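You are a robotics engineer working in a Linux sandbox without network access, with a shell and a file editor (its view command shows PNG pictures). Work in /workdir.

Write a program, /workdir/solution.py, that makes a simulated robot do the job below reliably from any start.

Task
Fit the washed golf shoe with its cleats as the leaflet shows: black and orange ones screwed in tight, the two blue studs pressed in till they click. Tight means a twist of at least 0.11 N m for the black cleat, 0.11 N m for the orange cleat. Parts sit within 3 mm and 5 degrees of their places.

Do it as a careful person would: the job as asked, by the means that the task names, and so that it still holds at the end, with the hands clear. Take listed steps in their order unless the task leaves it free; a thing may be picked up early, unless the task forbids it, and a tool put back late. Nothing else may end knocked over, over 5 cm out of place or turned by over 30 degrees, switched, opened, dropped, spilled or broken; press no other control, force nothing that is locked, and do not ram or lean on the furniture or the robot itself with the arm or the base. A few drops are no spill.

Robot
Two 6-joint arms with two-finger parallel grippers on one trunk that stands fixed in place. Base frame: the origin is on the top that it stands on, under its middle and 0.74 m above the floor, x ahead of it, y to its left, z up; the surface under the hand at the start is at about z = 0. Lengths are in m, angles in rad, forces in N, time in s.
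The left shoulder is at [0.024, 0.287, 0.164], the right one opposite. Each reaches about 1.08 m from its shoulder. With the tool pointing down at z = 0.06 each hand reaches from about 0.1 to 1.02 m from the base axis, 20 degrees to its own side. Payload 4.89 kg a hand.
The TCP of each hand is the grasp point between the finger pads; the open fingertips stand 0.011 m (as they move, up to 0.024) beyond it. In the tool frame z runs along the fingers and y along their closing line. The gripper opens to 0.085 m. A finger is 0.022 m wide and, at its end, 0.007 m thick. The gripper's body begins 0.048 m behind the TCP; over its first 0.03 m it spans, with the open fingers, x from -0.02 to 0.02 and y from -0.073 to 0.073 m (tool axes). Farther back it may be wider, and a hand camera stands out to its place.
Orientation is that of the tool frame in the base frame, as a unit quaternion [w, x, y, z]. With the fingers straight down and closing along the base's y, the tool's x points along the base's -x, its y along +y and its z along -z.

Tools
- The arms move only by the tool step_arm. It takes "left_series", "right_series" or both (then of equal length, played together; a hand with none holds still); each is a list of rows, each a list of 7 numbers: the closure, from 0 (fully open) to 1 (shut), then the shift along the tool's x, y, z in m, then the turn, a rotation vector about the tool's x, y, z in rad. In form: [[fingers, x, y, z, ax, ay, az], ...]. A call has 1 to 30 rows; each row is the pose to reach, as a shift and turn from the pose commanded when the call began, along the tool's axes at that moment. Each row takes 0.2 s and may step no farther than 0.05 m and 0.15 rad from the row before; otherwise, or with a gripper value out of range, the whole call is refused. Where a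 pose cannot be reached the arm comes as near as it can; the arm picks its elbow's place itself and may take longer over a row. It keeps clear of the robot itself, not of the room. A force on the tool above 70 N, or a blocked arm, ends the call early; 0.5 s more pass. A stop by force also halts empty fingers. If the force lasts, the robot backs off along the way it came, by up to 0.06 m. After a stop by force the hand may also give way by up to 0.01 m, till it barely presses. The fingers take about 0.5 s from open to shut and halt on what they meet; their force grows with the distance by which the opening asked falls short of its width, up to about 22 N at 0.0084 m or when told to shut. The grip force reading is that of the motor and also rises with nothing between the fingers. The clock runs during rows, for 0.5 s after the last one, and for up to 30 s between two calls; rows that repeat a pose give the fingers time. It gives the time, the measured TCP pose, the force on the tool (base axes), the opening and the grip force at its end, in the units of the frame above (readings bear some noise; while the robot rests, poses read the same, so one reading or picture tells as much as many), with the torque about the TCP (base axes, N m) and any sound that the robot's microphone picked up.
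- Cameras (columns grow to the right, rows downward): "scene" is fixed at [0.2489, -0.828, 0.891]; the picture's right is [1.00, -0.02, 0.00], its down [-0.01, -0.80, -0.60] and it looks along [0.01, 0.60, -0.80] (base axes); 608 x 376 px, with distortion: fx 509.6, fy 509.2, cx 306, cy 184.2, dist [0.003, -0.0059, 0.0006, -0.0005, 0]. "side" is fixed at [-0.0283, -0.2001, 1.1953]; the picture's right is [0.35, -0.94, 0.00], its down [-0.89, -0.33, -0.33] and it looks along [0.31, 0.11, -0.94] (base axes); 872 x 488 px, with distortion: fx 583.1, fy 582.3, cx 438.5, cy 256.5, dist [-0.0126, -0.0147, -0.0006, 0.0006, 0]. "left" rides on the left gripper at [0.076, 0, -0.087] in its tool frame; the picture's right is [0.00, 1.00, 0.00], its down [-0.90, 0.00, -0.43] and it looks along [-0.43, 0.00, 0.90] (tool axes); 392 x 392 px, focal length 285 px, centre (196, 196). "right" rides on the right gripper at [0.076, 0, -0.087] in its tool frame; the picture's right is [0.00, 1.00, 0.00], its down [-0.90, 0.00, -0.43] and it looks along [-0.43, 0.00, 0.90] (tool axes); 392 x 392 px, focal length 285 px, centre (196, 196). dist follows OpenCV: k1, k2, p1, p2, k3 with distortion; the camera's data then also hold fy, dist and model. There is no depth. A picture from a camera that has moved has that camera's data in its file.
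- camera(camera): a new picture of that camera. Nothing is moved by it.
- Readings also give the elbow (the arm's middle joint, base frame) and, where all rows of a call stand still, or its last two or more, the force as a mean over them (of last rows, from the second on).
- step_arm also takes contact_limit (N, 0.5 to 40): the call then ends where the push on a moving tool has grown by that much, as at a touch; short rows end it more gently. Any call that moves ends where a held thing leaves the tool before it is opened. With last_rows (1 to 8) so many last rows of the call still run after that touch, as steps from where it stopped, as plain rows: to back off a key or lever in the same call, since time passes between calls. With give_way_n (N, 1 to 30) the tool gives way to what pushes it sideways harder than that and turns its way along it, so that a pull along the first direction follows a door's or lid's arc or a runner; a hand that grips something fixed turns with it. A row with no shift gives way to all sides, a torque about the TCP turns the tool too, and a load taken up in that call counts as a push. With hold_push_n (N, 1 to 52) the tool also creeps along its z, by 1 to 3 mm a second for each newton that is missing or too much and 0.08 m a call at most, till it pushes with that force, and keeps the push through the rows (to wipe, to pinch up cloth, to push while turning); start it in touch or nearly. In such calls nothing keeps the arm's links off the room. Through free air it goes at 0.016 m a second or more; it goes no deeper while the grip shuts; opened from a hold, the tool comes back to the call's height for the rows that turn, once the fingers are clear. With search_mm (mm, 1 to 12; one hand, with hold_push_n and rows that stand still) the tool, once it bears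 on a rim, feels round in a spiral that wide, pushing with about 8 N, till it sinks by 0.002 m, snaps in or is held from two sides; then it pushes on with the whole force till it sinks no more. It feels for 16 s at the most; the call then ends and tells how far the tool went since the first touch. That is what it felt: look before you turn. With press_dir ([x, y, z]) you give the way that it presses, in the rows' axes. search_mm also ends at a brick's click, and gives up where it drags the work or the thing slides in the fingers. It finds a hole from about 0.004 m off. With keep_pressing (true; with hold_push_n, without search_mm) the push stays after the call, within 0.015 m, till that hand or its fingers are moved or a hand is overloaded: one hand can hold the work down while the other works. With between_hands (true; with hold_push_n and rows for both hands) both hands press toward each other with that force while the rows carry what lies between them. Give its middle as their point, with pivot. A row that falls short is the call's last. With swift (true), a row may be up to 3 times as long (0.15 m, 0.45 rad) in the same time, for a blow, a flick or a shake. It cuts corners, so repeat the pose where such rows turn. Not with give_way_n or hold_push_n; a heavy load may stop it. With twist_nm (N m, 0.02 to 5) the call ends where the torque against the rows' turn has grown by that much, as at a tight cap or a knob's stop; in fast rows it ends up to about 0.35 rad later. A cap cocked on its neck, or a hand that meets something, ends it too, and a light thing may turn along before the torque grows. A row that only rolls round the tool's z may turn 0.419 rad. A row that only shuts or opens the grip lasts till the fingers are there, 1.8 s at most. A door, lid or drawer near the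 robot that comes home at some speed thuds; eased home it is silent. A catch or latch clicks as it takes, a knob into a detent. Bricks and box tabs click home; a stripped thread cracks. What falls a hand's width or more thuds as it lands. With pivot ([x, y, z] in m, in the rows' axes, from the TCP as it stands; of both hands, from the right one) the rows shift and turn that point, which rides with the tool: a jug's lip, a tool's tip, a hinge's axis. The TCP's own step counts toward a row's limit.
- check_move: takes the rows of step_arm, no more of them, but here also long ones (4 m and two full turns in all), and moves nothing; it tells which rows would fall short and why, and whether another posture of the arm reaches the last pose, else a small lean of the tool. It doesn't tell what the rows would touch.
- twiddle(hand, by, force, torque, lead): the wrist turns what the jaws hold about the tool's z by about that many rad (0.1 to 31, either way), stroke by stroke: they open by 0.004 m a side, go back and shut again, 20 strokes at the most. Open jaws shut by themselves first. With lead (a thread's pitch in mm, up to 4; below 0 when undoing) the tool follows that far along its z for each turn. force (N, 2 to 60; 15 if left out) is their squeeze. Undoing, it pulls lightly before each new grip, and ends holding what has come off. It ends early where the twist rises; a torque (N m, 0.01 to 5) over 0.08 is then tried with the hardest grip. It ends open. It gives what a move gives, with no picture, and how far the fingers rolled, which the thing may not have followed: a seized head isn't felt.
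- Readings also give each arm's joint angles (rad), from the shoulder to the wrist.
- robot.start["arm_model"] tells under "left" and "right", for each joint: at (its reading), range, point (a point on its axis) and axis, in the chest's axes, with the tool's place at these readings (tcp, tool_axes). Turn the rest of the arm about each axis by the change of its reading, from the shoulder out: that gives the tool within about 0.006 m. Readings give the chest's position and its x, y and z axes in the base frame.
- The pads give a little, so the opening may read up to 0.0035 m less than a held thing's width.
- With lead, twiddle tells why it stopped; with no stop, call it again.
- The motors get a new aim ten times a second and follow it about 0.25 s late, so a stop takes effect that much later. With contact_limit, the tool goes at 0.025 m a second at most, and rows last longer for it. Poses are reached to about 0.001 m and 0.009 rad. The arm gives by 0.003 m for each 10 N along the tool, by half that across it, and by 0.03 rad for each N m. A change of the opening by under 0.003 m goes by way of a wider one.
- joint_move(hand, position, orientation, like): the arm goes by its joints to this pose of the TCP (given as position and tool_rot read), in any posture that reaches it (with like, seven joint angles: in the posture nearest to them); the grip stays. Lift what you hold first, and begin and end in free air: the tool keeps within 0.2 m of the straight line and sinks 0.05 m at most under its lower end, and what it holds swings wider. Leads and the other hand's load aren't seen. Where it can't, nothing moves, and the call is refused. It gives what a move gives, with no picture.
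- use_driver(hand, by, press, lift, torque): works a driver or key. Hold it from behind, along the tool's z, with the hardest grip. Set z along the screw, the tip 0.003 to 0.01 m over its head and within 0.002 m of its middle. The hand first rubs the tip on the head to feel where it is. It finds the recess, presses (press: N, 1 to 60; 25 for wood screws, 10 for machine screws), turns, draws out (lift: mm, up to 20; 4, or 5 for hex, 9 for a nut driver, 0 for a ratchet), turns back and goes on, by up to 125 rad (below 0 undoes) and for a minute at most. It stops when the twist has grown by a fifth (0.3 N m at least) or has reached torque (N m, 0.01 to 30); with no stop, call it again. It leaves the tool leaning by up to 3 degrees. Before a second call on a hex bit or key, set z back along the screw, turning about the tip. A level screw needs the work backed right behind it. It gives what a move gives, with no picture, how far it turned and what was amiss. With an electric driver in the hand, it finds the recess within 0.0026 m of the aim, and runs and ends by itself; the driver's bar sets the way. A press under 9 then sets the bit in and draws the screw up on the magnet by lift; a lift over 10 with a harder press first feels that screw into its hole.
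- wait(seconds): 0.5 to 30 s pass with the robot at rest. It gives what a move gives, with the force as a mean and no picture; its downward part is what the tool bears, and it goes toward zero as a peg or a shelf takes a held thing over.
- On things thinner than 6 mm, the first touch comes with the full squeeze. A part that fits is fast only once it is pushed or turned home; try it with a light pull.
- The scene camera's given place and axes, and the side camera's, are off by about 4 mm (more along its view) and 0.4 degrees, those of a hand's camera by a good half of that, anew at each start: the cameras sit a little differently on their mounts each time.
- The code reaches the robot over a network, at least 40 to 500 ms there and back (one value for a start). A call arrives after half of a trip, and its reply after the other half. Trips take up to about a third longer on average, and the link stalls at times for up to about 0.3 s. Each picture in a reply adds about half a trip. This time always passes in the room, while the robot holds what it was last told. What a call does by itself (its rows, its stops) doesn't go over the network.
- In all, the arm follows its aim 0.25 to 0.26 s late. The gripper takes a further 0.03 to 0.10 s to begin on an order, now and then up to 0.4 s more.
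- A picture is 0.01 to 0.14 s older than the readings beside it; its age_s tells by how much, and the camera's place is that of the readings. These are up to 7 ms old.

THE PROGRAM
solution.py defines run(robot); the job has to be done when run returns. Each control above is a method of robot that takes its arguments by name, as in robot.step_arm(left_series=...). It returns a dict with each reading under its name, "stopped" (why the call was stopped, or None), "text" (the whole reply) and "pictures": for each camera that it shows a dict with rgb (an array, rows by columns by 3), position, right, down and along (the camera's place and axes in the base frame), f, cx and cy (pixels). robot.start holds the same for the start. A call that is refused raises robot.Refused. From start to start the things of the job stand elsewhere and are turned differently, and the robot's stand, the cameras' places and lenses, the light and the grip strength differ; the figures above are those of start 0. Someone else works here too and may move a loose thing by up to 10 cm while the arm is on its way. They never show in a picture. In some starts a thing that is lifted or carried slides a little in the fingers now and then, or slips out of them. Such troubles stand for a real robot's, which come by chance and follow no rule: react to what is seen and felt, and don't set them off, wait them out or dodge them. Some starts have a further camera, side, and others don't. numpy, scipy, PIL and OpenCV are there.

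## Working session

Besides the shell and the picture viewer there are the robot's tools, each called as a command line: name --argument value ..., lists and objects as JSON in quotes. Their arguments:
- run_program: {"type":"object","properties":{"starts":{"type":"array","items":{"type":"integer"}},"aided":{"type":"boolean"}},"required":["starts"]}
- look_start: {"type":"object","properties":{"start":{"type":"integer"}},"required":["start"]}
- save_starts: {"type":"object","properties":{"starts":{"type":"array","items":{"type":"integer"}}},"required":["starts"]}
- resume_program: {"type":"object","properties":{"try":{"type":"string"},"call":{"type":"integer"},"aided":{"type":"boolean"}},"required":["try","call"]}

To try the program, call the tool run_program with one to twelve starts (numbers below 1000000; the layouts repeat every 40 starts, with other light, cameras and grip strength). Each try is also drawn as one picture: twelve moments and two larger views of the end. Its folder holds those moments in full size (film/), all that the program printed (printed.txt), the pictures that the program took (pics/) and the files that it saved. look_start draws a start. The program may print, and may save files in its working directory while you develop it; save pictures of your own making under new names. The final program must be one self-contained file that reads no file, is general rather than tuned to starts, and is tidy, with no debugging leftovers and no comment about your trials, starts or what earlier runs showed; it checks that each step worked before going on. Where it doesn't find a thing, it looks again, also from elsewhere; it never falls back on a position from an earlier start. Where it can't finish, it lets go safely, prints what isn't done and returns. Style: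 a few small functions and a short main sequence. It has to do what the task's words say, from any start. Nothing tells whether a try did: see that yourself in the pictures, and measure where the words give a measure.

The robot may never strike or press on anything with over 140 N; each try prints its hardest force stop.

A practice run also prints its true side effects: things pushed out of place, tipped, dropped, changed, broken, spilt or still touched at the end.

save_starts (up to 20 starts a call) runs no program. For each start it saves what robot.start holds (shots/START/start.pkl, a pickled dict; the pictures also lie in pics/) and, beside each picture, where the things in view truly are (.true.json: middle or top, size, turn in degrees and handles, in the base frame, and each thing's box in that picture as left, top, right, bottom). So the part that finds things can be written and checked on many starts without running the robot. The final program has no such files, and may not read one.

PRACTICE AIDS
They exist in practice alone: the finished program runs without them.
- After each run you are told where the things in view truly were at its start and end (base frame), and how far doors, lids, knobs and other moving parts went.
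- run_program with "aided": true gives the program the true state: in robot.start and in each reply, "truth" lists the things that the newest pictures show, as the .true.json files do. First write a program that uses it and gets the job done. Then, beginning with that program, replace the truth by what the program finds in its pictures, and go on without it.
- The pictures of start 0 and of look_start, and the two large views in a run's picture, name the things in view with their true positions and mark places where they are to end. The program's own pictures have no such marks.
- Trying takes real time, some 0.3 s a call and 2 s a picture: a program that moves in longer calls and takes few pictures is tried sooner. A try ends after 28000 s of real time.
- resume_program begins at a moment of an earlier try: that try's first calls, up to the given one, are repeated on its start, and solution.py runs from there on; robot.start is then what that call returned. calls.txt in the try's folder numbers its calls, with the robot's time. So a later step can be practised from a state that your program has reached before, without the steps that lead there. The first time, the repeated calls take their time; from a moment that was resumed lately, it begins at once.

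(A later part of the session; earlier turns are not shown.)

```bash
cd /workdir && cat src/a_head.py src/b_arm.py src/c_hand.py
```

```text
"""Fit a golf shoe with its cleats and studs, in the order that the leaflet shows."""
from contextlib import contextmanager
from dataclasses import dataclass, field
from itertools import product

import cv2
import numpy as np
from scipy import ndimage, optimize
from scipy.sparse.csgraph import shortest_path
from scipy.spatial.transform import Rotation

X, Y, Z = np.eye(3)
DOWN = np.diag([-1.0, 1.0, -1.0])


def turn(vector):
    return Rotation.from_rotvec(vector).as_matrix()


def norm(v):
    return np.sqrt(dot(v, v))


def unit(v):
    return v / norm(v)[..., None]


def dot(a, b):
    return np.einsum("...i,...i", a, b)


def heading(angle):
    return np.stack([np.cos(angle), np.sin(angle), np.zeros_like(angle)], -1)


def slant(azimuth, lean):
    """The direction that leans this many degrees from the vertical toward an azimuth."""
    return heading(np.radians(azimuth)) * np.sin(np.radians(lean)) + Z * np.cos(np.radians(lean))


def steps(a, b, count):
    return np.linspace(np.asarray(a, float), np.asarray(b, float), count)


# ---------------------------------------------------------------- the arms' geometry

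SHOULDER = np.array([0.06, -0.42, 0.164])  # of the right arm; the left one is its mirror image
MIRROR = {"right": np.array([1.0, 1, 1]), "left": np.array([1.0, -1, 1])}
UPPER_ARM, FOREARM, WRIST_OFFSET, WRIST, HAND = 0.425, 0.392, 0.134, 0.1, 0.242
JOINT_LOW = np.array([-2.9, -1.6, 0.15, -1.1, 0.3, -3.0])
JOINT_HIGH = np.array([2.9, 1.9, 2.82, 4.7, 2.84, 3.0])
FINGERTIP = 0.024  # beyond the TCP
SELF_GAP = 0.028  # that the robot keeps from its own arms


def inverse(side, position, rot):
    """Joint angles for tool poses, elbow up; NaN where there are none."""
    m = MIRROR[side]
    x, z = rot[..., 0] * m, rot[..., 2] * m
    wrist = position * m - HAND * z - SHOULDER
    with np.errstate(invalid="ignore", divide="ignore"):
        pan = np.arctan2(wrist[..., 1], wrist[..., 0]) - np.arcsin(WRIST_OFFSET / norm(wrist[..., :2]))
        out, across = heading(pan), heading(pan + np.pi / 2)
        link = unit(np.cross(z, across))
        reach, rise = dot(wrist - WRIST * link, out), dot(wrist - WRIST * link, Z)
        elbow = np.arccos((reach**2 + rise**2 - UPPER_ARM**2 - FOREARM**2) / (2 * UPPER_ARM * FOREARM))
        lift = np.arctan2(reach, rise) - np.arctan2(FOREARM * np.sin(elbow), UPPER_ARM + FOREARM * np.cos(elbow))
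        pitch = lift + elbow + np.arctan2(link[..., 2], dot(link, out))
        roll = np.arctan2(-dot(x, np.cross(z, link)), -dot(x, link))
        q = np.stack([pan, lift, elbow, pitch, np.arccos(dot(z, across)), roll], -1)
    return np.where(((q > JOINT_LOW) & (q < JOINT_HIGH)).all(-1, keepdims=True), q, np.nan)


def forward(side, q):
    """Tool position, tool rotation and the links (as capsules) at these joint angles."""
    pan, lift, bend, pitch, swing, roll = np.moveaxis(q[..., None], -2, 0)
    out, across = heading(pan[..., 0]), heading(pan[..., 0] + np.pi / 2)
    elbow = SHOULDER + UPPER_ARM * (out * np.sin(lift) + Z * np.cos(lift))
    end = elbow + FOREARM * (out * np.sin(lift + bend) + Z * np.cos(lift + bend))
    link = out * np.cos(lift + bend - pitch) - Z * np.sin(lift + bend - pitch)
    z = np.cos(swing) * across + np.sin(swing) * np.cross(across, link)
    x = -np.cos(roll) * link - np.sin(roll) * np.cross(z, link)
    knuckle = end + WRIST_OFFSET * across
    wrist = knuckle + WRIST * link
    base, m = SHOULDER + 0 * out, MIRROR[side]
    links = [(base - 0.164 * Z, base, 0.066), (base, base + 0.16 * across, 0.062),
             (base + 0.138 * across, elbow + 0.138 * across, 0.054), (elbow, elbow + 0.15 * across, 0.06),
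             (elbow + 0.007 * across, end + 0.007 * across, 0.042), (end - 0.02 * across, knuckle, 0.043),
             (knuckle - 0.025 * link, wrist, 0.043), (wrist - 0.025 * z, wrist + 0.125 * z, 0.041)]
    rot = np.stack([x * m, np.cross(z * m, x * m), z * m], -1)
    return (wrist + HAND * z) * m, rot, [(a * m, b * m, r) for a, b, r in links]


def hand_spheres(opening):
    """The gripper and its camera as spheres (x, y, z, radius) in the tool frame."""
    h = opening / 2
    finger = [(x, h + 0.0035, z, 0.0035) for x in (-0.0078, 0, 0.0078) for z in (0.021, 0.014, 0.007)]
    finger += [(x, h + 0.007, z, 0.008) for x in (-0.005, 0.005) for z in (-0.002, -0.012)]
    finger += list(steps((0, h + 0.014, -0.024, 0.015), (0, 0.055, -0.069, 0.018), 4))
    finger += [(0, 0.022, -0.066, 0.022), (0, 0.018, -0.088, 0.024), (-0.046, 0.007, -0.09, 0.014),
               (-0.046, 0.007, -0.108, 0.014)]
    body = [(0, 0, -0.066, 0.021), (0, 0, -0.112, 0.039), (0.083, 0, -0.097, 0.02), (0.055, 0, -0.114, 0.01)]
    return np.vstack([finger, np.array(finger) * [1, -1, 1, 1], body])


class Capsule:
    def __init__(self, a, b, radius):
        self.core, self.radius = np.stack([a, b], -2).astype(float), radius

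    def distance(self, p):
        a, span = self.core[..., :1, :], np.diff(self.core, axis=-2)
        along = np.clip(dot(p - a, span) / dot(span, span), 0, 1)
        return norm(p - a - along[..., None] * span) - self.radius


class Box:
    def __init__(self, low, high, radius=0.0, origin=np.zeros(3), rot=np.eye(3), ceiling=np.inf):
        self.middle, self.rot, self.radius, self.ceiling = origin + rot @ np.add(low, high) / 2, rot, radius, ceiling
        self.half = np.subtract(high, low) / 2 - radius
        self.core = self.middle + (np.array(list(product((-1, 1), repeat=3))) * self.half) @ rot.T

    def distance(self, p):
        d = np.abs((p - self.middle) @ self.rot) - self.half
        return np.maximum(norm(np.maximum(d, 0)) + np.minimum(d.max(-1), 0) - self.radius, p[..., 2] - self.ceiling)


class Cylinder:
    def __init__(self, foot, radius, height):
        self.foot, self.size, self.radius = foot, np.array([radius, height]), 0.0
        self.core = np.vstack([foot + radius * heading(np.arange(16) * np.pi / 8) + z * Z for z in (0, height)])

    def distance(self, p):
        d = np.stack([norm((p - self.foot)[..., :2]), p[..., 2]], -1) - self.size
        return norm(np.maximum(d, 0)) + np.minimum(d.max(-1), 0)


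MAST = [Cylinder(np.zeros(3), 0.051, 0.078), Box((-0.125, -0.03, 0.075), (0.077, 0.03, 0.122)),
        Capsule((0, 0, 0.11), (-0.16, 0, 0.78), 0.023), Box((-0.2, -0.11, 0.74), (-0.05, 0.11, 0.9))]


def clearance(side, q, opening, obstacles):
    """For each row of joint angles, the least gap from the arm to the obstacles and to itself."""
    solved = np.isfinite(q).all(1)
    position, rot, links = forward(side, q[solved])
    hand = hand_spheres(opening)
    centres = [position[:, None] + np.einsum("nij,kj->nki", rot, hand[:, :3])]
    radii = [hand[:, 3]]
    for (a, b, radius), count in zip(links[:0:-1], (6, 4, 5, 11, 3, 9, 3)):
        centres.append(np.moveaxis(steps(a, b, count), 0, 1))
        radii.append(np.full(count, radius))
    ends = np.cumsum([len(r) for r in radii])
    centres, radii = np.concatenate(centres, 1), np.concatenate(radii)
    checks = [(shape, ends[-1]) for shape in obstacles]
    checks += [(Capsule(a, b, radius + SELF_GAP), ends[3]) for a, b, radius in links[:3]] + [(Capsule(*links[4]), ends[0])]
    gaps = np.full(len(q), -1.0)
    gaps[solved] = np.min([(shape.distance(centres[:, :n]) - radii[:n]).min(1) for shape, n in checks], 0)
    return gaps


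def route(side, start, goal, opening, obstacles, hints, effort):
    """Joint waypoints from start to goal that keep clear of the obstacles, or None. More effort finds narrower ways."""
    ends, random = np.array([start, goal]), np.random.default_rng(effort)
    end_gaps, (end_places, end_rots, _) = clearance(side, ends, opening, obstacles), forward(side, ends)

    def is_free(q):
        growth = 0.32 * norm(forward(side, q)[0][:, None] - end_places) ** 1.5
        leeway = np.minimum(0.03, (end_gaps - 0.2 * abs(end_gaps) - 0.001 + growth).min(1))
        return clearance(side, q, opening, obstacles) >= np.minimum(leeway, leeway * 0.65**effort)

    beside = [inverse(side, place + length * away, rot) for place, rot in zip(end_places, end_rots)
              for away in (Z, -rot[:, 2], unit(Z - rot[:, 2]), *heading(np.arange(6) * np.pi / 3) + 0.5 * Z)
              for length in (0.05, 0.12, 0.22)]
    high = random.normal([0, -0.1, 1.55, 1.45, 1.57, 0], [0.4, 0.25, 0.3, 0.4, 0.3, 0.3], (30, 6))
    high[:, [0, 5]] += steps(start, goal, 30)[:, [0, 5]]
    near = random.normal(np.repeat(ends, 20 * effort, 0), 0.25)
    nodes = np.clip(np.vstack([beside, high, near, hints]), JOINT_LOW, JOINT_HIGH)
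    nodes = np.vstack([ends, nodes[is_free(nodes)]])
    length = 0.1 + norm((nodes[:, None] - nodes) * [2, 2, 2, 1, 1, 0.5]) ** (1 + 0.25 * effort)
    tried = set()
    for _ in range(400):
        before, path = shortest_path(length, "D", indices=0, return_predecessors=True)[1], [1]
        while path[0] > 0:
            path.insert(0, before[path[0]])
        if path[0] < 0:
            break
        untried = [edge for edge in zip(path, path[1:]) if edge not in tried]
        if not untried:
            return nodes[path]
        for a, b in untried:
            tried |= {(a, b), (b, a)}
            if not is_free(steps(nodes[a], nodes[b], int(40 * norm(nodes[a] - nodes[b])) + 8)).all():
                length[a, b] = length[b, a] = np.inf
    return None

# ---------------------------------------------------------------- moving a hand

LENS = np.array([0.0757, 0, -0.087])  # the hand camera's place and axes in the tool frame
LENS_AXES = np.array([[0, 1, 0], [-0.9027, 0, -0.4303], [-0.4303, 0, 0.9027]])
PARKED = np.array([-1.6, -0.25, 1.7, 1.45, 1.57, 0])
OPEN = 0.085


class Trouble(Exception):
    """A step didn't work, and may be tried again."""


class Missing(Exception):
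    """A thing wasn't found from anywhere."""


class Hand:
    def __init__(self, cell, side):
        self.cell, self.side = cell, side
        self.width = OPEN  # the opening that is asked for
        self.load = None  # the part that it holds, in the tool frame
        self.trail = [PARKED]  # the waypoints of its last route
        self.table_colour = np.zeros(3)  # as its camera sees it
        self.bias = np.zeros(6)  # turn and shift from the camera's given pose to that of the arm's readings
        self.mount = np.zeros(6)  # turn and shift of the camera on its mount

    def read(self, name):
        return np.array(self.cell.reading[f"{self.side}_{name}"])

    @property
    def position(self):
        return self.read("position")

    @property
    def rot(self):
        return Rotation.from_quat(np.roll(self.read("tool_rot"), -1)).as_matrix()

    @property
    def joints(self):
        return np.delete(self.read("joint angles"), 2)

    @property
    def other(self):
        return self.cell.hands[self.side == "right"]

    def shapes(self, joints, gap=0.0):
        position, rot, links = forward(self.side, joints)
        hand = Box(np.subtract((-0.06, -0.073, -0.12), gap), np.add((0.1, 0.073, FINGERTIP), gap), 0.01, position, rot)
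        return [Capsule(a, b, radius + gap) for a, b, radius in links] + [hand]

    def obstacles(self, leave_out=None):
        """What is in this arm's way while the other one is parked."""
        return self.cell.shapes(leave_out) + self.other.shapes(PARKED, SELF_GAP)

    def series(self, positions, rots):
        shifts, turns = (positions - self.position) @ self.rot, Rotation.from_matrix(self.rot.T @ rots).as_rotvec()
        closure = np.full(len(shifts), np.clip(1 - self.width / OPEN, 0, 1))
        return {f"{self.side}_series": np.column_stack([closure, shifts, turns]).tolist()}

    def follow(self, positions, rots, stride, **options):
        """Run along a densely sampled path, easing into its end. Tell whether it got there without a stop."""
        turns = Rotation.from_matrix(rots[:-1].transpose(0, 2, 1) @ rots[1:]).magnitude()
        run = np.cumsum(np.r_[0, np.maximum(norm(np.diff(positions, axis=0)) / stride, turns / 0.125)])
        marks = np.r_[np.linspace(0, run[-1], int(run[-1]) + 2)[1:-1], run[-1] - min(run[-1], 1) * np.array([0.4, 0.15, 0.05, 0])]
        rows = np.minimum(np.searchsorted(run, marks), len(run) - 1)
        for chunk in np.array_split(rows, len(rows) // 24 + 1):
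            reply = self.cell.call("step_arm", **self.series(positions[chunk], rots[chunk]), **options)
            if reply["stopped"] or norm(self.position - positions[chunk[-1]]) > 0.015:
                return False
        return True

    def move(self, position, rot=None, stride=0.02, **options):
        """Move in a straight line."""
        swing = Rotation.from_matrix(self.rot.T @ (self.rot if rot is None else rot)).as_rotvec()
        return self.follow(steps(self.position, position, 1000), self.rot @ turn(steps(0 * X, swing, 1000)), stride, **options)

    def settle(self, position, rot):
        """Work off the last millimetre that friction leaves."""
        for _ in range(4):
            error = self.position - position
            if norm(error) < 0.0005 or not self.move(position + 0.2 * error, rot, contact_limit=6):
                break

    def travel(self, goal):
        """Go round the obstacles to these joint angles, the slower the closer they are."""
        opening = max(self.width, self.read("opening"))
        obstacles = self.cell.shapes() + self.other.shapes(self.other.joints, SELF_GAP)
        for effort in range(4):
            if (path := route(self.side, self.joints, goal, opening, obstacles, self.trail, effort)) is not None:
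                break
        else:
            raise Trouble(f"no free way for the {self.side} arm")
        if effort: print('   effort',effort,len(path))#DEV
        self.trail = np.vstack([path, PARKED])
        q = np.vstack([steps(a, b, 1000) for a, b in zip(path, path[1:])])
        stride = np.clip(np.repeat(clearance(self.side, q[10::20], opening, obstacles), 20), 0.004, 0.04)
        if not self.follow(*forward(self.side, q)[:2], stride[1:]):
            raise Trouble(f"the {self.side} arm was held up on its way")

    def set_width(self, *widths):
        """Open or shut the fingers by way of these widths."""
        rows = [[float(np.clip(1 - w / OPEN, 0, 1)), 0, 0, 0, 0, 0, 0] for w in widths]
        self.width = widths[-1]
        return self.cell.call("step_arm", **{f"{self.side}_series": rows + rows[-1:]})

    def park(self):
        if np.abs(self.joints - PARKED).max() > 0.05:
            self.travel(PARKED)

    def reaches(self, goal):
        """Have the other arm wait out of the way, and travel to these joint angles. Tell whether that worked."""
        self.check_load()
        try:
            self.other.park()
            self.cell.active = self
            self.travel(goal)
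            return True
        except Trouble as trouble:
            print('  ',trouble)#DEV
            return False
        finally:
            self.check_load()

    def holds(self):
        """Whether the fingers are shut on something as wide as the load."""
        return bool(self.load) and -0.004 < self.read("opening") - self.load.model.width < 0.002

    def check_load(self):
        if self.load and not self.holds():
            raise Trouble(f"the {self.load.colour} part has slipped out of the fingers")

    def look(self):
        return View(self.cell.robot.camera(camera=self.side)["pictures"][self.side], self)

    def look_at(self, target, eyes, costs=0.0):
        """A picture of the target from the handiest of these camera places, or None if none is free."""
        along = np.repeat(unit(target - np.array(eyes)), 6, 0)
        right = unit(np.cross(along, heading(np.resize(np.arange(6) * np.pi / 3, len(along)) + 0.01)))
        rots = np.stack([right, np.cross(along, right), along], -1) @ LENS_AXES
        q = inverse(self.side, np.repeat(eyes, 6, 0) - rots @ LENS, rots)
        cost = np.repeat(costs + np.zeros(len(eyes)), 6) + norm((q - self.joints) * [1, 1, 1, 1, 1, 0.4]) + abs(q[:, 4] - np.pi / 2)
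        cost[clearance(self.side, q, max(self.width, self.read("opening")), self.obstacles()) < 0.015] = np.nan
        return self.look() if any(self.reaches(q[i]) for i in np.argsort(cost)[:3] if np.isfinite(cost[i])) else None
```

```bash
cd /workdir && cat src/d_view.py src/e_scene.py src/f_part.py
```

```text
# ---------------------------------------------------------------- pictures

GREEN, BLUE = 1, 2
BALL = unit(np.array([d for d in product((-1.0, 0, 1), repeat=3) if any(d)]))


class View:
    """A hand camera's picture, with the pose that it was taken from."""

    def __init__(self, picture, hand):
        self.hand, self.image = hand, picture["rgb"].astype(np.float32)
        self.focal, self.middle = picture["f"], np.array([picture["cx"], picture["cy"]]) - 0.5
        self.given_position = np.array(picture["position"])
        self.given_axes = Rotation.from_matrix([picture["right"], picture["down"], picture["along"]]).as_matrix()
        self.bias = np.r_[Rotation.from_matrix(hand.rot @ LENS_AXES.T @ self.given_axes).as_rotvec(),
                          hand.position + hand.rot @ LENS - self.given_position]
        self.fingers = np.zeros(self.image.shape[:2], np.uint8)
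        for *centre, radius in hand_spheres(hand.read("opening")):
            x, y, depth = LENS_AXES @ (centre - LENS)
            if depth > 0.045:
                pixel = np.int32(self.middle + self.focal * np.array([x, y]) / depth)
                cv2.circle(self.fingers, pixel, int(self.focal * (radius + 0.002) / depth), 1, -1)
        self.arms = hand.shapes(hand.joints)[:5] + hand.other.shapes(hand.other.joints)
        self.soft = np.log(cv2.GaussianBlur(self.image, (0, 0), 0.7) + 6)
        self.light = self.soft.mean(2)

    def redder(self, channel):
        """By how much red outweighs this channel more than it does on the bare table."""
        colour = self.soft - self.hand.table_colour
        return colour[..., 0] - colour[..., channel]

    @property
    def position(self):
        return self.given_position + self.hand.bias[3:] + self.hand.mount[3:] @ self.given_axes

    @property
    def axes(self):
        return turn(self.hand.mount[:3]) @ self.given_axes @ turn(-self.hand.bias[:3])

    def project(self, points):
        local = (points - self.position) @ self.axes.T
        return self.middle + self.focal * local[..., :2] / np.maximum(local[..., 2:], 0.005)

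    def rays(self, pixels):
        return np.concatenate([(pixels - self.middle) / self.focal, np.ones_like(pixels[..., :1])], -1) @ self.axes

    def on_plane(self, pixels, height):
        rays = self.rays(pixels)
        return self.position + rays * (height - self.position[2]) / np.minimum(rays[..., 2:], -1e-3)

    def sample(self, layer, points):
        """The values of a layer of this picture at a 2D array of points; NaN out of the frame."""
        pixels = self.project(points).astype(np.float32)
        return cv2.remap(np.float32(layer), pixels, None, cv2.INTER_LINEAR, borderValue=np.nan)

    def hidden(self, shapes):
        """The pixels that the robot or these shapes may cover."""
        mask = self.fingers.copy()
        for shape in self.arms + MAST + shapes:
            points = (shape.core[:, None] + BALL * (1.05 * shape.radius + 0.001)).reshape(-1, 3)
            points = (points[:, None] + np.linspace(0, 1, 8)[:, None] * (shape.core.mean(0) - points)[:, None]).reshape(-1, 3)
            points = points[(points - self.position) @ self.axes[2] > 0.03]
            if len(points):
                cv2.fillConvexPoly(mask, cv2.convexHull(np.int32(self.project(points).round())), 1)
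        return mask > 0


GRID_STEP = 0.002
GRID = np.stack(np.meshgrid(np.arange(-0.1, 0.8, GRID_STEP), np.arange(-0.8, 0.8, GRID_STEP), [0.0], indexing="ij"), -1)[:, :, 0]


def overhead(views, height, layer, shapes):
    """A map of a level plane: the mean of layer(view) over the views that see each place."""
    maps = np.array([v.sample(np.where(v.hidden(shapes), np.nan, layer(v)), GRID + height * Z) for v in views])
    return np.nansum(maps, 0) / (np.isfinite(maps).sum(0) + 0.1)


def best_match(plan, inside, outside, reach, yaws):
    """Where a pattern's inside stands out most from its outside in a map: contrast, origin and rotation."""
    span = np.arange(-round(reach / GRID_STEP), round(reach / GRID_STEP) + 1) * GRID_STEP
    points = np.stack(np.meshgrid(span, span, [0.0], indexing="ij"), -1)[:, :, 0]
    matches = []
    for rot in turn(np.radians(yaws)[:, None] * Z):
        a, b = inside(points @ rot), outside(points @ rot)
        contrast = cv2.filter2D(np.float32(plan), -1, np.float32(a / a.sum() - b / b.sum()), borderType=cv2.BORDER_CONSTANT)
        matches.append((contrast.max(), GRID.reshape(-1, 3)[contrast.argmax()], rot))
    return max(matches, key=lambda match: match[0])


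# ---------------------------------------------------------------- the shoe and what stands round it

# The shoe's frame lies on the table under the middle of the sole, with y toward the heel.
SOCKETS = {"heel": (0.0, 0.113, 0.1578), "heel 1": (-0.0245, 0.069, 0.1578), "heel 2": (0.0245, 0.069, 0.1578),
           "middle 1": (-0.0284, -0.021, 0.1578), "middle 2": (0.0276, -0.021, 0.1578),
           "front 1": (-0.031, -0.071, 0.1571), "front 2": (0.025, -0.071, 0.1571), "toe": (-0.0054, -0.113, 0.1505)}
LAYOUT = np.array(list(SOCKETS.values()))
SOLE, BOSS_RADIUS = LAYOUT[:, 2].max(), 0.0134
SHOE = [((-0.05, 0.003, 0.05), (0.05, 0.139, 0.175), 0.022), ((-0.049, -0.092, 0.068), (0.044, 0.053, 0.19), 0.036),
        ((-0.047, -0.144, 0.088), (0.041, -0.037, 0.19), 0.04), ((-0.022, 0.061, -0.02), (0.022, 0.105, 0.07), 0.02)]
STAND = [((-0.046, 0.027, 0), (0.046, 0.139, 0.011), 0), ((-0.013, 0.002, 0), (0.013, 0.164, 0.007), 0)]
STAND_PLACES = [(0, 0.156, 0.017), (0, 0.01, 0.017)] + list(product((-0.032, 0.032), (0.042, 0.083, 0.124), [0.021]))
WALL = 0.39  # behind the stand
RACK_HALF, RACK_HEIGHT = 0.047, 0.014
LEAFLET_HALF, LEAFLET_LENGTH, LEAFLET_LEAN = 0.21, 0.31, np.radians(32)


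def find_shoe(views):
    """The shoe's origin and rotation, by the pattern of its white sockets; None if it isn't in view."""
    def off_socket(p):
        return norm(p[..., None, :2] - LAYOUT[:, :2]).min(-1)

    def rings(view):
        return np.clip(view.light - cv2.GaussianBlur(view.light, (0, 0), 8), -0.3, 0.3)

    contrast, origin, rot = best_match(
        overhead(views, LAYOUT[0, 2], rings, []), lambda p: abs(off_socket(p) - 0.0085) < 0.004,
        lambda p: (abs(off_socket(p) - 0.018) < 0.003) | (off_socket(p) < 0.003), 0.14, np.arange(0, 360, 2))
    print('shoe',contrast)#DEV
    return (origin, rot) if contrast > 0.1 else None


def rim_points(view, centre, play):
    """The pixels of a socket's rim, sought within play of where it is expected."""
    spokes = heading(np.linspace(0, 2 * np.pi, 48, endpoint=False))
    radii = BOSS_RADIUS + np.arange(-play, play, 5e-5)
    profile = view.sample(np.where(view.fingers, np.nan, view.image.mean(2)), centre + spokes[:, None] * radii[:, None])
    if np.isnan(profile).any():
        return np.zeros((0, 2))
    fall = -ndimage.gaussian_filter1d(profile, 5, axis=1, order=1)
    sharp = (fall.max(1) > 0.005 * profile[:, 0]) & (profile[:, 0] > 0.8 * np.median(profile[:, 0]))
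    return view.project(centre + spokes * radii[fall.argmax(1), None])[sharp]


def calibrate(views, hands, origin, rot):
    """Fit the shoe's pose and both cameras' mounts to the sockets' rims. Return the pose and the typical misfit."""
    def sockets(x):
        for hand, mount in zip(hands, x[5:].reshape(-1, 6)):
            hand.mount = mount.copy()
        return origin + x[:3] + LAYOUT @ (turn(x[3] * Z) @ rot).T

    def misfit(x):
        centres = sockets(x)
        gaps = [norm(v.on_plane(pixels, centres[k, 2, None]) - centres[k]) - BOSS_RADIUS - x[4] for v, pixels, k in rims]
        return 1000 * np.concatenate(gaps + [0.3 * x[5:]])

    x = np.zeros(5 + 6 * len(hands))
    for play in (0.006, 0.004, 0.002, 0.002):
        found = [[rim_points(v, centre, play) for centre in sockets(x)] for v in views]
        rims = [(v, np.vstack(f), np.repeat(np.arange(len(f)), [len(p) for p in f])) for v, f in zip(views, found)]
        fit = optimize.least_squares(misfit, x, loss="soft_l1", f_scale=50 * play, x_scale=1e-3, max_nfev=40)
        x = fit.x
    sockets(x)
    print('calib',x*1000,len(fit.fun),np.median(np.abs(fit.fun)))#DEV
    return origin + x[:3], turn(x[3] * Z) @ rot, np.median(np.abs(fit.fun)) / 1000


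def table_colour(views):
    """The table's colour in these pictures; it is bluer than most that stands on it."""
    table = GRID[80:300:8, 150:650:8]
    colours = np.stack([[v.sample(np.where(v.hidden([]), np.nan, v.soft[..., c]), table) for v in views] for c in range(3)], -1)
    colours = colours[np.isfinite(colours).all(-1)]
    return colours[np.argsort(colours[:, 0] - colours[:, BLUE])[len(colours) // 10:len(colours) // 2]].mean(0)


def wooden(view):
    return abs(view.redder(BLUE) - 1.0) < 0.4


def find_racks(views, shapes):
    """The wooden racks, as boxes."""
    def square(p):
        return np.abs(p).max(-1)

    plan = overhead(views, RACK_HEIGHT, wooden, shapes)
    racks = []
    for _ in range(2):
        contrast, origin, rot = best_match(plan, lambda p: abs(square(p) - RACK_HALF + 0.006) < 0.006,
                                           lambda p: abs(square(p) - RACK_HALF - 0.006) < 0.006, 0.085, np.arange(0, 90, 2))
        print('rack',contrast,origin,np.degrees(np.arctan2(rot[1,0],rot[0,0])))#DEV
        if contrast > 0.35:
            racks.append(Box((-RACK_HALF, -RACK_HALF, 0), (RACK_HALF, RACK_HALF, RACK_HEIGHT), 0, origin, rot))
            plan[racks[-1].distance(GRID) < 0.01] = 0
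    return racks


def find_leaflet(views, shapes):
    """The leaflet, as a leaning box, by the foot of its pale face; none if it isn't in view."""
    def foot(p):
        return np.maximum(-p[..., 0], np.abs(p[..., 1]) - LEAFLET_HALF)

    def pale(view):
        return (abs(view.redder(BLUE) - 0.4) < 0.22) & (view.light > np.median(view.light) + 0.15)

    contrast, origin, rot = best_match(
        overhead(views, 0.0, pale, shapes), lambda p: (abs(foot(p) + 0.008) < 0.008) & (p[..., 0] < 0.04),
        lambda p: (abs(foot(p) - 0.008) < 0.008) & (p[..., 0] < 0.04), 0.24, np.arange(-40, 41, 1.5))
    print('leaflet',contrast,origin,np.degrees(np.arctan2(rot[1,0],rot[0,0])))#DEV
    low, high = (-0.005, -LEAFLET_HALF - 0.005, 0), (0.18, LEAFLET_HALF + 0.005, LEAFLET_LENGTH)
    return [Box(low, high, 0, origin, rot @ turn(LEAFLET_LEAN * Y))] if contrast > 0.35 else []


def find_carton(views, shapes):
    """The green carton of laces, as an upright cylinder; none if it isn't in view."""
    plan = overhead(views, 0.04, lambda v: v.image[..., 1] > 1.15 * v.image[..., ::2].max(2), shapes)
    contrast, origin, _ = best_match(plan, lambda p: norm(p) < 0.04, lambda p: norm(p) > 0.09, 0.1, [0])
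    print('carton',contrast,origin)#DEV
    return [Cylinder(origin, 0.085, 0.07)] if contrast > 0.25 else []


# ---------------------------------------------------------------- the loose parts

RAISED = 0.06  # a part above this height is in the hand or on the sole


def cone(low, low_radius, high, high_radius, sides, spike_at=None):
    """The facets of a cone about the part's axis (mm): corners, normal, whether a spike, and level."""
    ring = heading(np.arange(sides) * 2 * np.pi / sides)
    foot = 0 * X if spike_at is None else spike_at
    a, b = (foot + low_radius * ring + low * Z) / 1000, (foot + high_radius * ring + high * Z) / 1000
    faces = [a[::-1], b] + [np.array([a[i - 1], a[i], b[i], b[i - 1]]) for i in range(sides)]
    return [(f, unit(np.cross(f[1] - f[0], f[2] - f[1])), float(spike_at is not None), low) for f in faces]


class Model:
    """A part's shape, about the middle of its rim. The stem's tip and the head's underside lie so far below that."""

    def __init__(self, width, tip, underside, facets):
        self.width, self.tip, self.underside = width, tip, underside
        faces, normals, spikes, levels = zip(*facets)
        self.corners, self.ends = np.vstack(faces), np.cumsum([0] + [len(f) for f in faces])
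        self.middles = np.array([f.mean(0) for f in faces])
        self.normals, self.spikes, self.levels = np.array(normals), np.array(spikes), np.array(levels)


SPIKES = [facet for k in range(6) for facet in cone(4, 2.6, 8.6, 1.1, 6, 8 * heading(k * np.pi / 3))]
CLEAT = Model(0.024, 0.010, 0.0045, cone(-10, 2.75, -4.5, 2.75, 8) + cone(-4.5, 11.8, 4, 11.8, 20) + SPIKES)
STUD = Model(0.018, 0.009, 0.003, cone(-9, 3, -3, 3, 8) + cone(-3, 9, 3, 9, 16) + cone(3, 9, 8.8, 6.5, 16))
MODELS = {"black": CLEAT, "orange": CLEAT, "blue": STUD}


@dataclass(eq=False)
class Part:
    colour: str
    centre: np.ndarray
    rot: np.ndarray = field(default_factory=lambda: np.eye(3))
    score: float = 1.0  # how clearly the pictures show it
    tried: list = field(default_factory=list)  # the approaches by which a hand has gone for it
    views: list = field(default_factory=list)

    @property
    def axis(self):
        return self.rot[:, 2]

    @property
    def upright(self):
        return self.axis[2] > 0.9999

    @property
    def model(self):
        return MODELS[self.colour]

    def moved(self, step):
        return Part(self.colour, self.centre + step[:3], turn(step[3:]) @ self.rot, tried=self.tried)

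    def carried(self, position, rot):
        return Part(self.colour, position + rot @ self.centre, rot @ self.rot, tried=self.tried)

    def shape(self):
        rise = 0.001 if self.model is CLEAT else 0.003
        return Capsule(self.centre - 0.001 * Z, self.centre + rise * Z, self.model.width / 2 + 0.001)


def coloured(view, colour):
    """How much each pixel's hue is that of a part of this colour, from 0 to 1."""
    if colour == "orange":
        return np.clip((view.redder(GREEN) - 0.43) / 0.2, 0, 1)
    if colour == "blue":
        return np.clip((-0.15 - view.redder(BLUE)) / 0.25, 0, 1)
    return ndimage.grey_opening(np.clip((0.27 - abs(view.redder(BLUE) - 0.36)) / 0.15, 0, 1), 3)


def dark(view):
    """How much each pixel is darker than the ground round it, from 0 to 1."""
    size = min(int(view.focal * 0.035 / view.position[2]) | 1, 75)
    return np.clip((cv2.morphologyEx(view.light, cv2.MORPH_CLOSE, np.ones((size, size))) - view.light) / 0.3 - 0.4, 0, 1)


def darker_than_sole(view):
    return np.clip((np.percentile(view.light, 60) - view.light - 0.4) / 0.25, 0, 1)


def spot_parts(views, colour, height, shapes):
    """The places on a level plane where the views agree on a blob of this colour, clearest first."""
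    def blobs(view):
        shade = dark if height < RAISED else darker_than_sole
        return coloured(view, colour) * (shade(view) if colour == "black" else 1)

    plan = np.float32(overhead(views, height, blobs, shapes))
    size = MODELS[colour].width / GRID_STEP
    score = 1.4 * (cv2.GaussianBlur(plan, (0, 0), size / 4) - cv2.GaussianBlur(plan, (0, 0), size))
    peaks = (score == ndimage.maximum_filter(score, 13)) & (score > 0.2)
    return sorted((Part(colour, p + height * Z, score=s) for p, s in zip(GRID[peaks], score[peaks])), key=lambda p: -p.score)


def detail(layers):
    return layers - cv2.GaussianBlur(layers, (0, 0), 3.5)


class Patch:
    """The piece of a picture round a part, to compare with drawings of the part."""
    SIZE, FINE, PITCH = 48, 3, 0.00085

    def __init__(self, view, part):
        self.view, self.eye, self.middle = view, view.position, view.project(part.centre)
        self.zoom = (part.centre - self.eye) @ view.axes[2] / view.focal / self.PITCH
        warp = np.column_stack([self.zoom * np.eye(2), (self.SIZE - 1) / 2 - self.zoom * self.middle])

        def cut(layer):
            return cv2.warpAffine(np.float32(layer), warp, (self.SIZE,) * 2, borderMode=cv2.BORDER_REPLICATE)

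        self.image=cut(view.image)/np.median(cut(view.image))#DEV
        cell, raised = view.hand.cell, part.centre[2] > RAISED
        self.seen, plain = (cut(~view.hidden([] if raised else shapes)) for shapes in (cell.shoe, cell.stand))
        self.mask = cut(darker_than_sole(view) if raised and part.colour == "black" else coloured(view, part.colour))
        wood = cut(ndimage.grey_opening(wooden(view) & (view.redder(GREEN) < 0.45), 3))
        self.must_show = self.seen * plain * (1 - wood * (not raised))
        self.must_cover = self.seen * (plain if part.colour == "black" else 1)
        shading = detail(cv2.GaussianBlur(cut(np.log(view.image.mean(2) + 6)), (0, 0), 0.5))
        self.shading = (np.tanh(shading / 0.1) * self.seen).ravel()

    def draw(self, part):
        """Per pixel: how much the part covers it, the normal there, and whether it is a spike."""
        model = part.model
        pixels = (self.view.project(part.centre + model.corners @ part.rot.T) - self.middle) * self.zoom + self.SIZE / 2
        pixels = np.int32(np.round(16 * (self.FINE * pixels - 0.5)))
        eye = (self.eye - part.centre) @ part.rot
        order = np.lexsort((model.middles @ eye, model.levels * np.sign(eye[2])))
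        paint = np.column_stack([model.normals @ part.rot.T, 1 + model.spikes]).tolist()
        canvas = np.zeros((self.SIZE * self.FINE,) * 2 + (4,), np.float32)
        for i in order[dot(eye - model.middles, model.normals)[order] > 0]:
            cv2.fillConvexPoly(canvas, pixels[model.ends[i]:model.ends[i + 1]], paint[i], shift=4)
        layers = [cv2.resize(c, (self.SIZE,) * 2, interpolation=cv2.INTER_AREA) for c in (np.minimum(canvas[..., 3], 1), canvas)]
        return cv2.GaussianBlur(np.dstack(layers), (0, 0), 0.85)

    def misfit(self, part, weight=1.0):
        """How the part's outline and its shading, in the light that suits best, differ from the patch."""
        layers = self.draw(part) if part else np.zeros((self.SIZE, self.SIZE, 5), np.float32)
        outline = layers[..., 0] - self.mask
        outline *= np.where(outline > 0, self.must_show, self.must_cover)
        basis = np.float64(detail(layers) * self.seen[..., None]).reshape(-1, 5)
        shading = self.shading - basis @ np.linalg.solve(basis.T @ basis + 0.1 * np.eye(5), basis.T @ self.shading)
        return np.r_[outline.ravel(), weight * shading]


def misfit(patches, part, weight=1.0):
    return np.concatenate([patch.misfit(part, weight) for patch in patches])


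def improve(patches, part, freedoms, rounds, weight=1.0):
    """Gauss-Newton steps on the first few of the part's six freedoms. Return the misfit left and the part."""
    probes = np.diag([0.0004] * 3 + [0.06] * 3)[:freedoms]
    rest = misfit(patches, part, weight)
    for _ in range(rounds):
        slopes = np.array([misfit(patches, part.moved(probe), weight) - rest for probe in probes])
        step = -np.linalg.solve(slopes @ slopes.T + 1e-3 * np.eye(freedoms), slopes @ rest) @ probes
        tries = [(misfit(patches, p, weight), p) for p in (part.moved(step), part.moved(2.5 * step))]
        rest, part = min(tries + [(rest, part)], key=lambda t: t[0] @ t[0])
    return rest @ rest, part


def refit(views, part, freedoms):
    """The part's pose, adjusted to these views. Its score tells how much of them it explains."""
    patches = [Patch(view, part) for view in views]
    left, part = improve(patches, part.moved(np.zeros(6)), freedoms, 5)
    part.score = 1 - left / (norm(misfit(patches, None)) ** 2 + 1)
    return part


def shows(view, part):
    """Whether this picture shows the part where it is taken to be."""
    seen = refit([view], part, 3)
    off = norm(np.cross(seen.centre - part.centre, unit(part.centre - view.position)))
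    print(f'    shows {view.n} off {off*1000:.1f} {(seen.centre-part.centre)@view.axes.T*1000} score {seen.score:.2f}')#DEV
    return seen.score > 0.15 and off < 0.002


def pointing(axis):
    """A rotation that takes z to this axis."""
    side = unit(np.cross(axis, [0.01, 1, 0.02]))
    return np.column_stack([side, np.cross(axis, side), axis])


def fit_pose(views, guess):
    """The pose of the part that these close views show near the guess."""
    for reach in (0.005, 0.002):
        patches = [Patch(view, guess) for view in views]
        nearby = [guess.moved(np.r_[reach * d, 0, 0, 0]) for d in np.vstack([0 * X, BALL, 2 * BALL])]
        guess = min(nearby, key=lambda part: norm(misfit(patches, part, 0.3)))
    fits = [improve(patches, Part(guess.colour, guess.centre, pointing(axis)), 3, 2, 0.2) for axis in BALL]
    spins = (0, 0.35, 0.7) if guess.model is CLEAT else (0,)
    fits = [(0, part.moved(np.r_[0, 0, 0, spin * part.axis])) for _, part in fits for spin in spins]
    for keep, rounds in ((len(fits), 1), (20, 2), (8, 3), (3, 5)):
        fits = sorted((improve(patches, part, 6, rounds) for _, part in fits[:keep]), key=lambda fit: fit[0])
    return refit(views, fits[0][1], 6)
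```

```bash
cd /workdir && cat src/g_cell.py src/h_grip.py
```

```text
# ---------------------------------------------------------------- getting to know the bench

TABLE = Box((-2, -2, -1), (2, 2, 0))
HIGH_VIEWS = [((0.42, -0.38, 0), 180, 18), ((0.2, -0.4, 0), 45, 12), ((0.32, -0.08, 0), 180, 5), ((0.1, -0.14, 0), 0, 22)]
SOLE_VIEWS = [(0.0, 0, 0), (-0.04, -90, 38), (0.04, 90, 38), (0.0, 180, 38), (0.0, 0, 38)]


class Cell:
    """The robot and what it knows of the bench."""

    def __init__(self, robot):
        self.robot, self.reading, self.sounds = robot, robot.start, []
        self.hands = [Hand(self, "right"), Hand(self, "left")]
        self.active, self.fitters = self.hands[0], self.hands  # the hand at work, and those that can work the next socket
        self.origin = self.rot = None
        self.shoe, self.stand, self.racks = [], [], []
        self.parts, self.fitted, self.mistaken = [], [], []
        self.tall = [Box((0.33, -1, 0), (1, 1, 0.28))]  # kept clear of until the bench has been seen
        self.wall = Box((max(0.6, *(hand.position[0] + 0.06 for hand in self.hands)), -2, -1), (2, 2, 2))

    def call(self, control, **arguments):
        try:
            self.reading = getattr(self.robot, control)(**arguments)
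        except self.robot.Refused as refusal:
            raise Trouble(f"{control} was refused ({refusal})") from refusal
        self.sounds += [line for line in self.reading["text"].splitlines() if line.startswith("heard")]
        return self.reading

    def shapes(self, leave_out=None):
        fixed = [TABLE, self.wall] + MAST + self.shoe + self.stand + self.tall + self.racks
        return fixed + [part.shape() for part in self.parts + self.fitted if part is not leave_out]

    def place(self, point):
        return self.origin + self.rot @ point

    def set_shoe(self, origin, rot):
        self.origin, self.rot = origin, rot
        self.shoe, self.stand = ([Box(*box, origin, rot, SOLE) for box in boxes] for boxes in (SHOE, STAND))
        self.wall = Box((origin[0] + WALL, -2, -1), (2, 2, 2))

    def by_side(self, point):
        """Both hands, the one that is better placed for a point first."""
        if abs(point[1]) < 0.12:
            return sorted(self.hands, key=lambda hand: hand is not self.active)
        return self.hands[::1 if point[1] < 0 else -1]


def high_views(hand, shift):
    """Pictures of a hand's half of the table from high above."""
    aims = [((np.array(target) + shift) * MIRROR[hand.side], slant(*way) * MIRROR[hand.side]) for target, *way in HIGH_VIEWS]
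    return [view for target, way in aims if (view := hand.look_at(target, [target + 0.52 * way]))]


def low_views(hand):
    """Pictures of the table under the hand's end of the shoe, from both sides."""
    end = -MIRROR[hand.side][1]
    target = hand.cell.origin + 0.07 * end * Y
    ways = [(range(0, 80, 10), 0.36), (range(110, 170, 10), 0.36)]
    eyes = [[target + d * slant(end * a, lean) for a in azimuths for lean in (44, 52) for d in (far, 0.26)] for azimuths, far in ways]
    return [view for places in eyes if (view := hand.look_at(target, places, -6 * abs((places - target)[:, 0])))]


def sole_views(hand):
    aims = [(hand.cell.place([0, along, LAYOUT[0, 2]]), *way) for along, *way in SOLE_VIEWS]
    eyes = [[target + 0.24 * slant(azimuth + k, lean) for k in (-15, 0, 15)] for target, azimuth, lean in aims]
    return [view for (target, *_), places in zip(aims, eyes) if (view := hand.look_at(target, places))]


def note_parts(cell, views, least=0.45):
    """Add the parts that these pictures show, on the table or on the sole, to those that are known."""
    def on_table(point):
        return -0.08 < point[0] < cell.origin[0] + WALL - 0.03 and abs(point[1] - cell.origin[1]) < 0.7

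    def on_sole(point):
        return min(box.distance(point - 0.02 * Z) for box in cell.shoe) < 0

    levels = [(0.011, cell.shoe + cell.stand + cell.tall, on_table), (SOLE + 0.006, [], on_sole)]
    for colour, (height, screens, is_there) in product(MODELS, levels if views else []):
        for part in spot_parts(views, colour, height, screens):
            known = [p for p in cell.parts + cell.fitted + cell.mistaken if p.colour == colour and norm(p.centre - part.centre) < 0.018]
            if is_there(part.centre) and not known and part.score > least:
                cell.parts.append(part)
    if views: print('parts',*[f'{p.colour[:3]} {np.int32(p.centre*1000)} {p.score:.2f};' for p in cell.parts])#DEV


def survey(cell):
    """Find the shoe, calibrate the cameras on it, and find what lies round it."""
    views = []
    for shift in (0 * X, 0.05 * Y, -0.05 * X):
        views += [view for hand in cell.hands for view in high_views(hand, shift)]
        if shoe := find_shoe(views):
            break
    else:
        raise Missing("the shoe wasn't found")
    cell.set_shoe(*shoe)
    for hand in cell.hands:
        hand.table_colour = table_colour([view for view in views if view.hand is hand])
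    cell.tall = find_leaflet(views, cell.shoe) + find_carton(views, cell.shoe)
    close = []
    for _ in range(2):
        for hand in cell.hands[::-1]:
            close += sole_views(hand)
            views += low_views(hand)
            hand.bias = np.mean([view.bias for view in views + close if view.hand is hand], 0)
        *shoe, error = calibrate(close, cell.hands, *shoe)
        if error < 0.0003:
            break
    else:
        raise Missing("the sockets couldn't be measured")
    cell.set_shoe(*shoe)
    cell.racks = find_racks(views + close, cell.shoe + cell.tall)
    note_parts(cell, views + close)


def views_of(cell, place, count, distances=(0.18, 0.23, 0.3), views=()):
    """Pictures of a place from directions well apart, added to these till there are this many."""
    ways = np.array([slant(azimuth, lean) for azimuth in range(0, 360, 15) for lean in (20, 38, 52)])
    sights = place + ways[:, None] * np.arange(0.02, 0.3, 0.01)[:, None]
    screens = [s for s in cell.shapes()[2:] + [hand.shapes(PARKED)[0] for hand in cell.hands] if s.distance(place[None]).min() > 0]
    gaps = np.min([s.distance(sights.reshape(-1, 3)).reshape(len(ways), -1).min(1) for s in screens], 0)
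    views = list(views)
    for hand in cell.by_side(place):
        while len(views) < count:
            nearest = np.max([ways @ unit(view.position - place) for view in views] + [ways[:, 2] - 0.3], 0)
            eyes = [(place + distance * way, 6 * alike + k + 200 * max(0, 0.018 - gap))
                    for way, alike, gap in zip(ways, nearest, gaps) if alike < 0.93 and gap > 0.004
                    for k, distance in enumerate(distances)]
            view = eyes and hand.look_at(place, *map(np.array, zip(*eyes)))
            if not view:
                break
            views.append(view)
    return views


def inspect(cell, guess):
    """The part that lies near a guess, measured closely; None if there is none."""
    views = []
    for count in (2, 3):
        views = views_of(cell, guess.centre, count, views=views)
        if len(views) < 2:
            return None
        part = fit_pose(views, guess)
        print(f'  fit {part.colour} {part.centre*1000} tilt {np.degrees(np.arccos(part.axis[2])):.0f} score {part.score:.2f}',views[0].n,len(views),_true(part))#DEV
        if part.score < 0.1 or part.score > 0.5 and part.axis[2] > 0.99:
            break
    if part.score < 0.25:
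        return None
    if part.axis[2] > np.cos(np.radians(14)):
        part = refit(views, part.moved(np.r_[0, 0, 0, np.arccos(part.axis[2]) * unit(np.cross(part.axis, Z))]), 3)
    part.views = views
    return part


def look_round(cell, place):
    note_parts(cell, views_of(cell, place * (X + Y) + 0.011 * Z, 3, (0.33, 0.27, 0.4)))


def search(cell, effort):
    """Look over the whole bench again, each time from elsewhere and less choosy."""
    shift = 0.06 * heading(2.1 * effort)
    views = [view for hand in cell.hands for view in high_views(hand, shift) + low_views(hand) + sole_views(hand)]
    cell.tall = find_leaflet(views, cell.shoe) + find_carton(views, cell.shoe) or cell.tall
    cell.racks, cell.mistaken = find_racks(views, cell.shoe + cell.tall), []
    for group in (views, *([view] for view in views if effort)):
        note_parts(cell, group, 0.7 if len(group) == 1 else 0.3)


def find(cell, colour):
    """A loose part of this colour, measured closely."""
    for effort in range(5):
        while guesses := [part for part in cell.parts if part.colour == colour]:
            guess = max(guesses, key=lambda part: min(part.score, 0.85) - 0.05 * len(part.tried) + 0.1 * room(cell, part))
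            part = inspect(cell, guess)
            cell.parts = [p for p in cell.parts if p is not guess and not (part and norm(p.centre - part.centre) < 0.012)]
            if part and not any(norm(part.centre - p.centre) < 0.008 for p in cell.fitted):
                part.score, part.tried = 1.0, guess.tried
                cell.parts.append(part)
                return part
            cell.mistaken.append(guess)
            if guess.score > 0.8:
                look_round(cell, guess.centre)
        if effort == 0 and colour == "black":
            cell.parts += [Part(colour, cell.place(place), score=0.5 - 0.02 * k) for k, place in enumerate(STAND_PLACES)]
        elif effort < 4:
            search(cell, effort)
    raise Missing(f"no {colour} part was found")


def room(cell, part):
    """How far a part is from the nearest thing beside it."""
    return min(shape.distance(part.centre[None]).min() for shape in cell.shapes(part)[1:])


# ---------------------------------------------------------------- picking up and putting down

STANDOFF = 0.05
GRIP_DEPTH = 0.0225  # from the TCP to the middle of a held part
PLAY = 0.008  # of the open fingers round a part
HOPELESS = 30  # the cost of an approach that isn't worth a try


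@dataclass(order=True)
class Approach:
    """A tool pose, and the standoff from which a hand comes at it in a straight line."""
    cost: float
    hand: Hand = field(compare=False)
    position: np.ndarray = field(compare=False)
    rot: np.ndarray = field(compare=False)
    back: np.ndarray = field(compare=False)

    @property
    def standoff(self):
        return self.position + STANDOFF * self.back


def tool_rots(step, leans):
    """The tool's rotations for yaws this many degrees apart, each with these leans about the closing line."""
    yaw, lean = (grid.reshape(-1, 1) for grid in np.meshgrid(np.radians(np.arange(0, 360, step)), leans))
    return turn(yaw * Z) @ DOWN @ turn(lean * Y)


def lean_of(axis):
    """By how much the tool leans against a part whose axis is given in the tool frame."""
    return np.arctan2(axis[..., 0], -axis[..., 2])


def approaches(hand, positions, rots, costs, opening, obstacles):
    """Ways to come at these tool poses, the best first; tight and awkward ones cost more."""
    def tightness(positions, rots):
        gaps = clearance(hand.side, inverse(hand.side, positions, rots), opening, obstacles)
        return 0.008 / np.maximum(gaps + 0.003, 0.001) + 4000 * np.maximum(-0.002 - gaps, 0)

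    q = inverse(hand.side, positions, rots)
    costs = np.nan_to_num(costs + 0.15 * norm(q - hand.joints) + 0.1 * q[:, 5] ** 2 + 0.3 * (q[:, 4] - np.pi / 2) ** 4)
    best = np.argsort(costs + tightness(positions, rots))[:150]
    positions, rots, costs = positions[best], rots[best], costs[best]
    up, options = unit(Z - rots[:, 2, 1, None] * rots[..., 1]), []
    for extra, back in enumerate((up, unit(up - rots[..., 2]), -rots[..., 2])):
        along = [tightness(positions + share * STANDOFF * back, rots) for share in (0, 0.2, 0.45, 0.7, 1)]
        options += map(Approach, costs + np.max(along, 0) + along[-1] + 0.05 * extra, [hand] * len(best), positions, rots, back)
    return sorted(options)


@contextmanager
def close_in(cell, options, width):
    """Bring a hand to the best standoff that it gets to, and afterwards back it out to there."""
    choices = [[o for o in options if o.hand is hand and o.cost < HOPELESS][:24:8] for hand in cell.hands]
    for way in sorted(choices[0] + choices[1]):
        hand = way.hand
        if width != hand.width:
            hand.set_width(width)
        if hand.reaches(inverse(hand.side, way.standoff, way.rot)):
            break
    else:
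        raise Trouble("no hand can get there")
    print(f'  close_in {hand.side} cost {way.cost:.1f} at {way.position*1000} z {way.rot[:,2]*100} t={hand.cell.reading["clock"]}')#DEV
    try:
        yield way
    finally:
        for lift in (0.0, 0.008):
            left = dot(way.standoff - hand.position, way.back)
            if left > 0.01:
                hand.move(hand.position + left * way.back + lift * Z, stride=0.005, contact_limit=15)


def grasps(hand, part):
    """Ways to grip a part across its rim. Straight down its axis is best, next what lets it be stood upright."""
    def ways(rots, shifts):
        axis, slope = part.axis @ rots, rots[:, 2, :1]
        lean, offsets = lean_of(axis), shifts - 0.007 * slope * X + (GRIP_DEPTH - 0.002 * abs(slope)) * Z
        straight = (axis[:, 2] < -0.99999) & part.upright & (hand in cell.fitters)
        costs = 3 * ~straight + 0.5 * abs(lean) + 4 * abs(lean - np.clip(lean, -0.75, 0.95)) + 60 * axis[:, 1] ** 2
        costs += 0.4 * cell.by_side(part.centre).index(hand)
        for old in part.tried:
            alike = dot(rots.transpose(0, 2, 1), old.rot.T)
            costs += 2 * (alike[:, 1] * alike[:, 2]) ** 16 + 0.3 * (1 + alike[:, 0]) + 0.3 * (old.hand is hand)
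        positions = part.centre - np.einsum("nij,nj->ni", rots, offsets)
        return approaches(hand, positions, rots, costs, part.model.width + PLAY, hand.obstacles(part))

    cell, random = hand.cell, np.random.default_rng(len(part.tried))
    rots = pointing(part.axis) @ tool_rots(7.5, np.radians(np.arange(-180, 180, 5)))
    options = ways(rots[rots[:, 2, 2] < -0.3], 0)
    for spread in (0.1, 0.07, 0.04, 0.02):
        if options[0].cost > 6:
            rots = np.repeat([option.rot for option in options[:60]], 12, 0) @ turn(random.normal(0, spread, (720, 3)))
            options = sorted(options + ways(rots, random.uniform(-1, 1, (720, 3)) * [0.002, 0, 0.001]))
    return options


def pick(cell, part):
    """Pick up a part. Return the hand that holds it."""
    options = sorted(option for hand in cell.hands for option in grasps(hand, part))
    part.tried.append(options[0])
    with close_in(cell, options, part.model.width + PLAY) as way:
        hand, rot, part.tried[-1] = way.hand, way.rot, way
        view = hand.look()
        if not shows(view, part):
            raise Trouble(f"the {part.colour} part has been moved")
        seen = refit(part.views + [view], part, 3)
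        if part.upright and seen.centre[2] < part.model.tip + 0.003:
            seen.centre[2] = part.model.tip
        position = way.position + seen.centre - part.centre
        if not hand.move(position, rot, 0.004, contact_limit=5):
            print(f'  stopped {(hand.position-position)*1000} f {hand.read("wrist_force")}')#DEV
            raise Trouble(f"the fingers met something on their way to the {part.colour} part")
        hand.settle(position, rot)
        print(f'  settled {(hand.position-position)*1000}')#DEV
        hand.set_width(part.model.width + 0.002, part.model.width - 0.002, 0)
        hand.load = seen.carried(-hand.rot.T @ hand.position, hand.rot.T)
        hand.load = hand.load.moved(np.r_[-hand.load.centre * Y, hand.load.axis[1] * np.cross(Y, hand.load.axis)])
        print(f'  gripped {hand.read("opening")*1000:.1f} load {hand.load.centre*1000} {hand.load.axis}',hand.look().n,_true(seen))#DEV
        if not hand.holds():
            let_go(hand)
            raise Trouble(f"the fingers missed the {part.colour} part")
        cell.parts.remove(part)
    return hand


def let_go(hand):
    """Open the fingers so gently that the part stays as it is."""
    width = hand.load.model.width
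    hand.set_width(*(width + np.array([-0.008, -0.0045, -0.001, 0.0025, PLAY])))
    hand.load = None


def free_spots(hand):
    """Places on the table with room all round, the handiest first."""
    spots = GRID[140:300:15, 150:650:15].reshape(-1, 3)
    obstacles = hand.obstacles()[1:] + hand.shapes(PARKED)[:2]
    gaps = np.min([shape.distance(spots + height * Z) for shape in obstacles for height in (0.01, 0.08, 0.15)], 0)
    handy = np.array([0.33, -0.22, 0] if hand in hand.cell.fitters else [0.4, 0, 0]) * MIRROR[hand.side]
    return spots[np.argsort(norm(spots - handy) - 10 * np.minimum(gaps, 0.1))[:8]]


def put_down(hand):
    """Stand the held part on a free spot, as upright as the grip allows."""
    cell, load = hand.cell, hand.load
    rots = tool_rots(20, np.r_[np.clip(lean_of(load.axis), -1.2, 1.2), np.linspace(-0.95, 1.15, 15)])
    heights = -(rots @ load.rot @ load.model.corners.T)[:, 2].min(1, keepdims=True)
    positions = free_spots(hand)[:, None] + heights * Z - rots @ load.centre
    costs = 12 * np.arccos((rots @ load.axis)[:, 2].clip(-1, 1)) + 0.1 * np.arange(len(positions))[:, None]
    costs -= costs.min()
    options = approaches(hand, positions.reshape(-1, 3), np.tile(rots, (len(positions), 1, 1)), costs.ravel(),
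                         load.model.width + PLAY, hand.obstacles())
    with close_in(cell, options, 0) as way:
        if hand.move(way.position + 0.006 * Z, way.rot, 0.005, contact_limit=4):
            hand.move(way.position - 0.008 * Z, way.rot, 0.001, contact_limit=2)
        hand.check_load()
        cell.parts.append(load.carried(hand.position, hand.rot))
        print(f'  put down {(hand.position-way.position)*1000} tilt {np.degrees(np.arccos(min(1,cell.parts[-1].axis[2]))):.0f}')#DEV
        let_go(hand)
```

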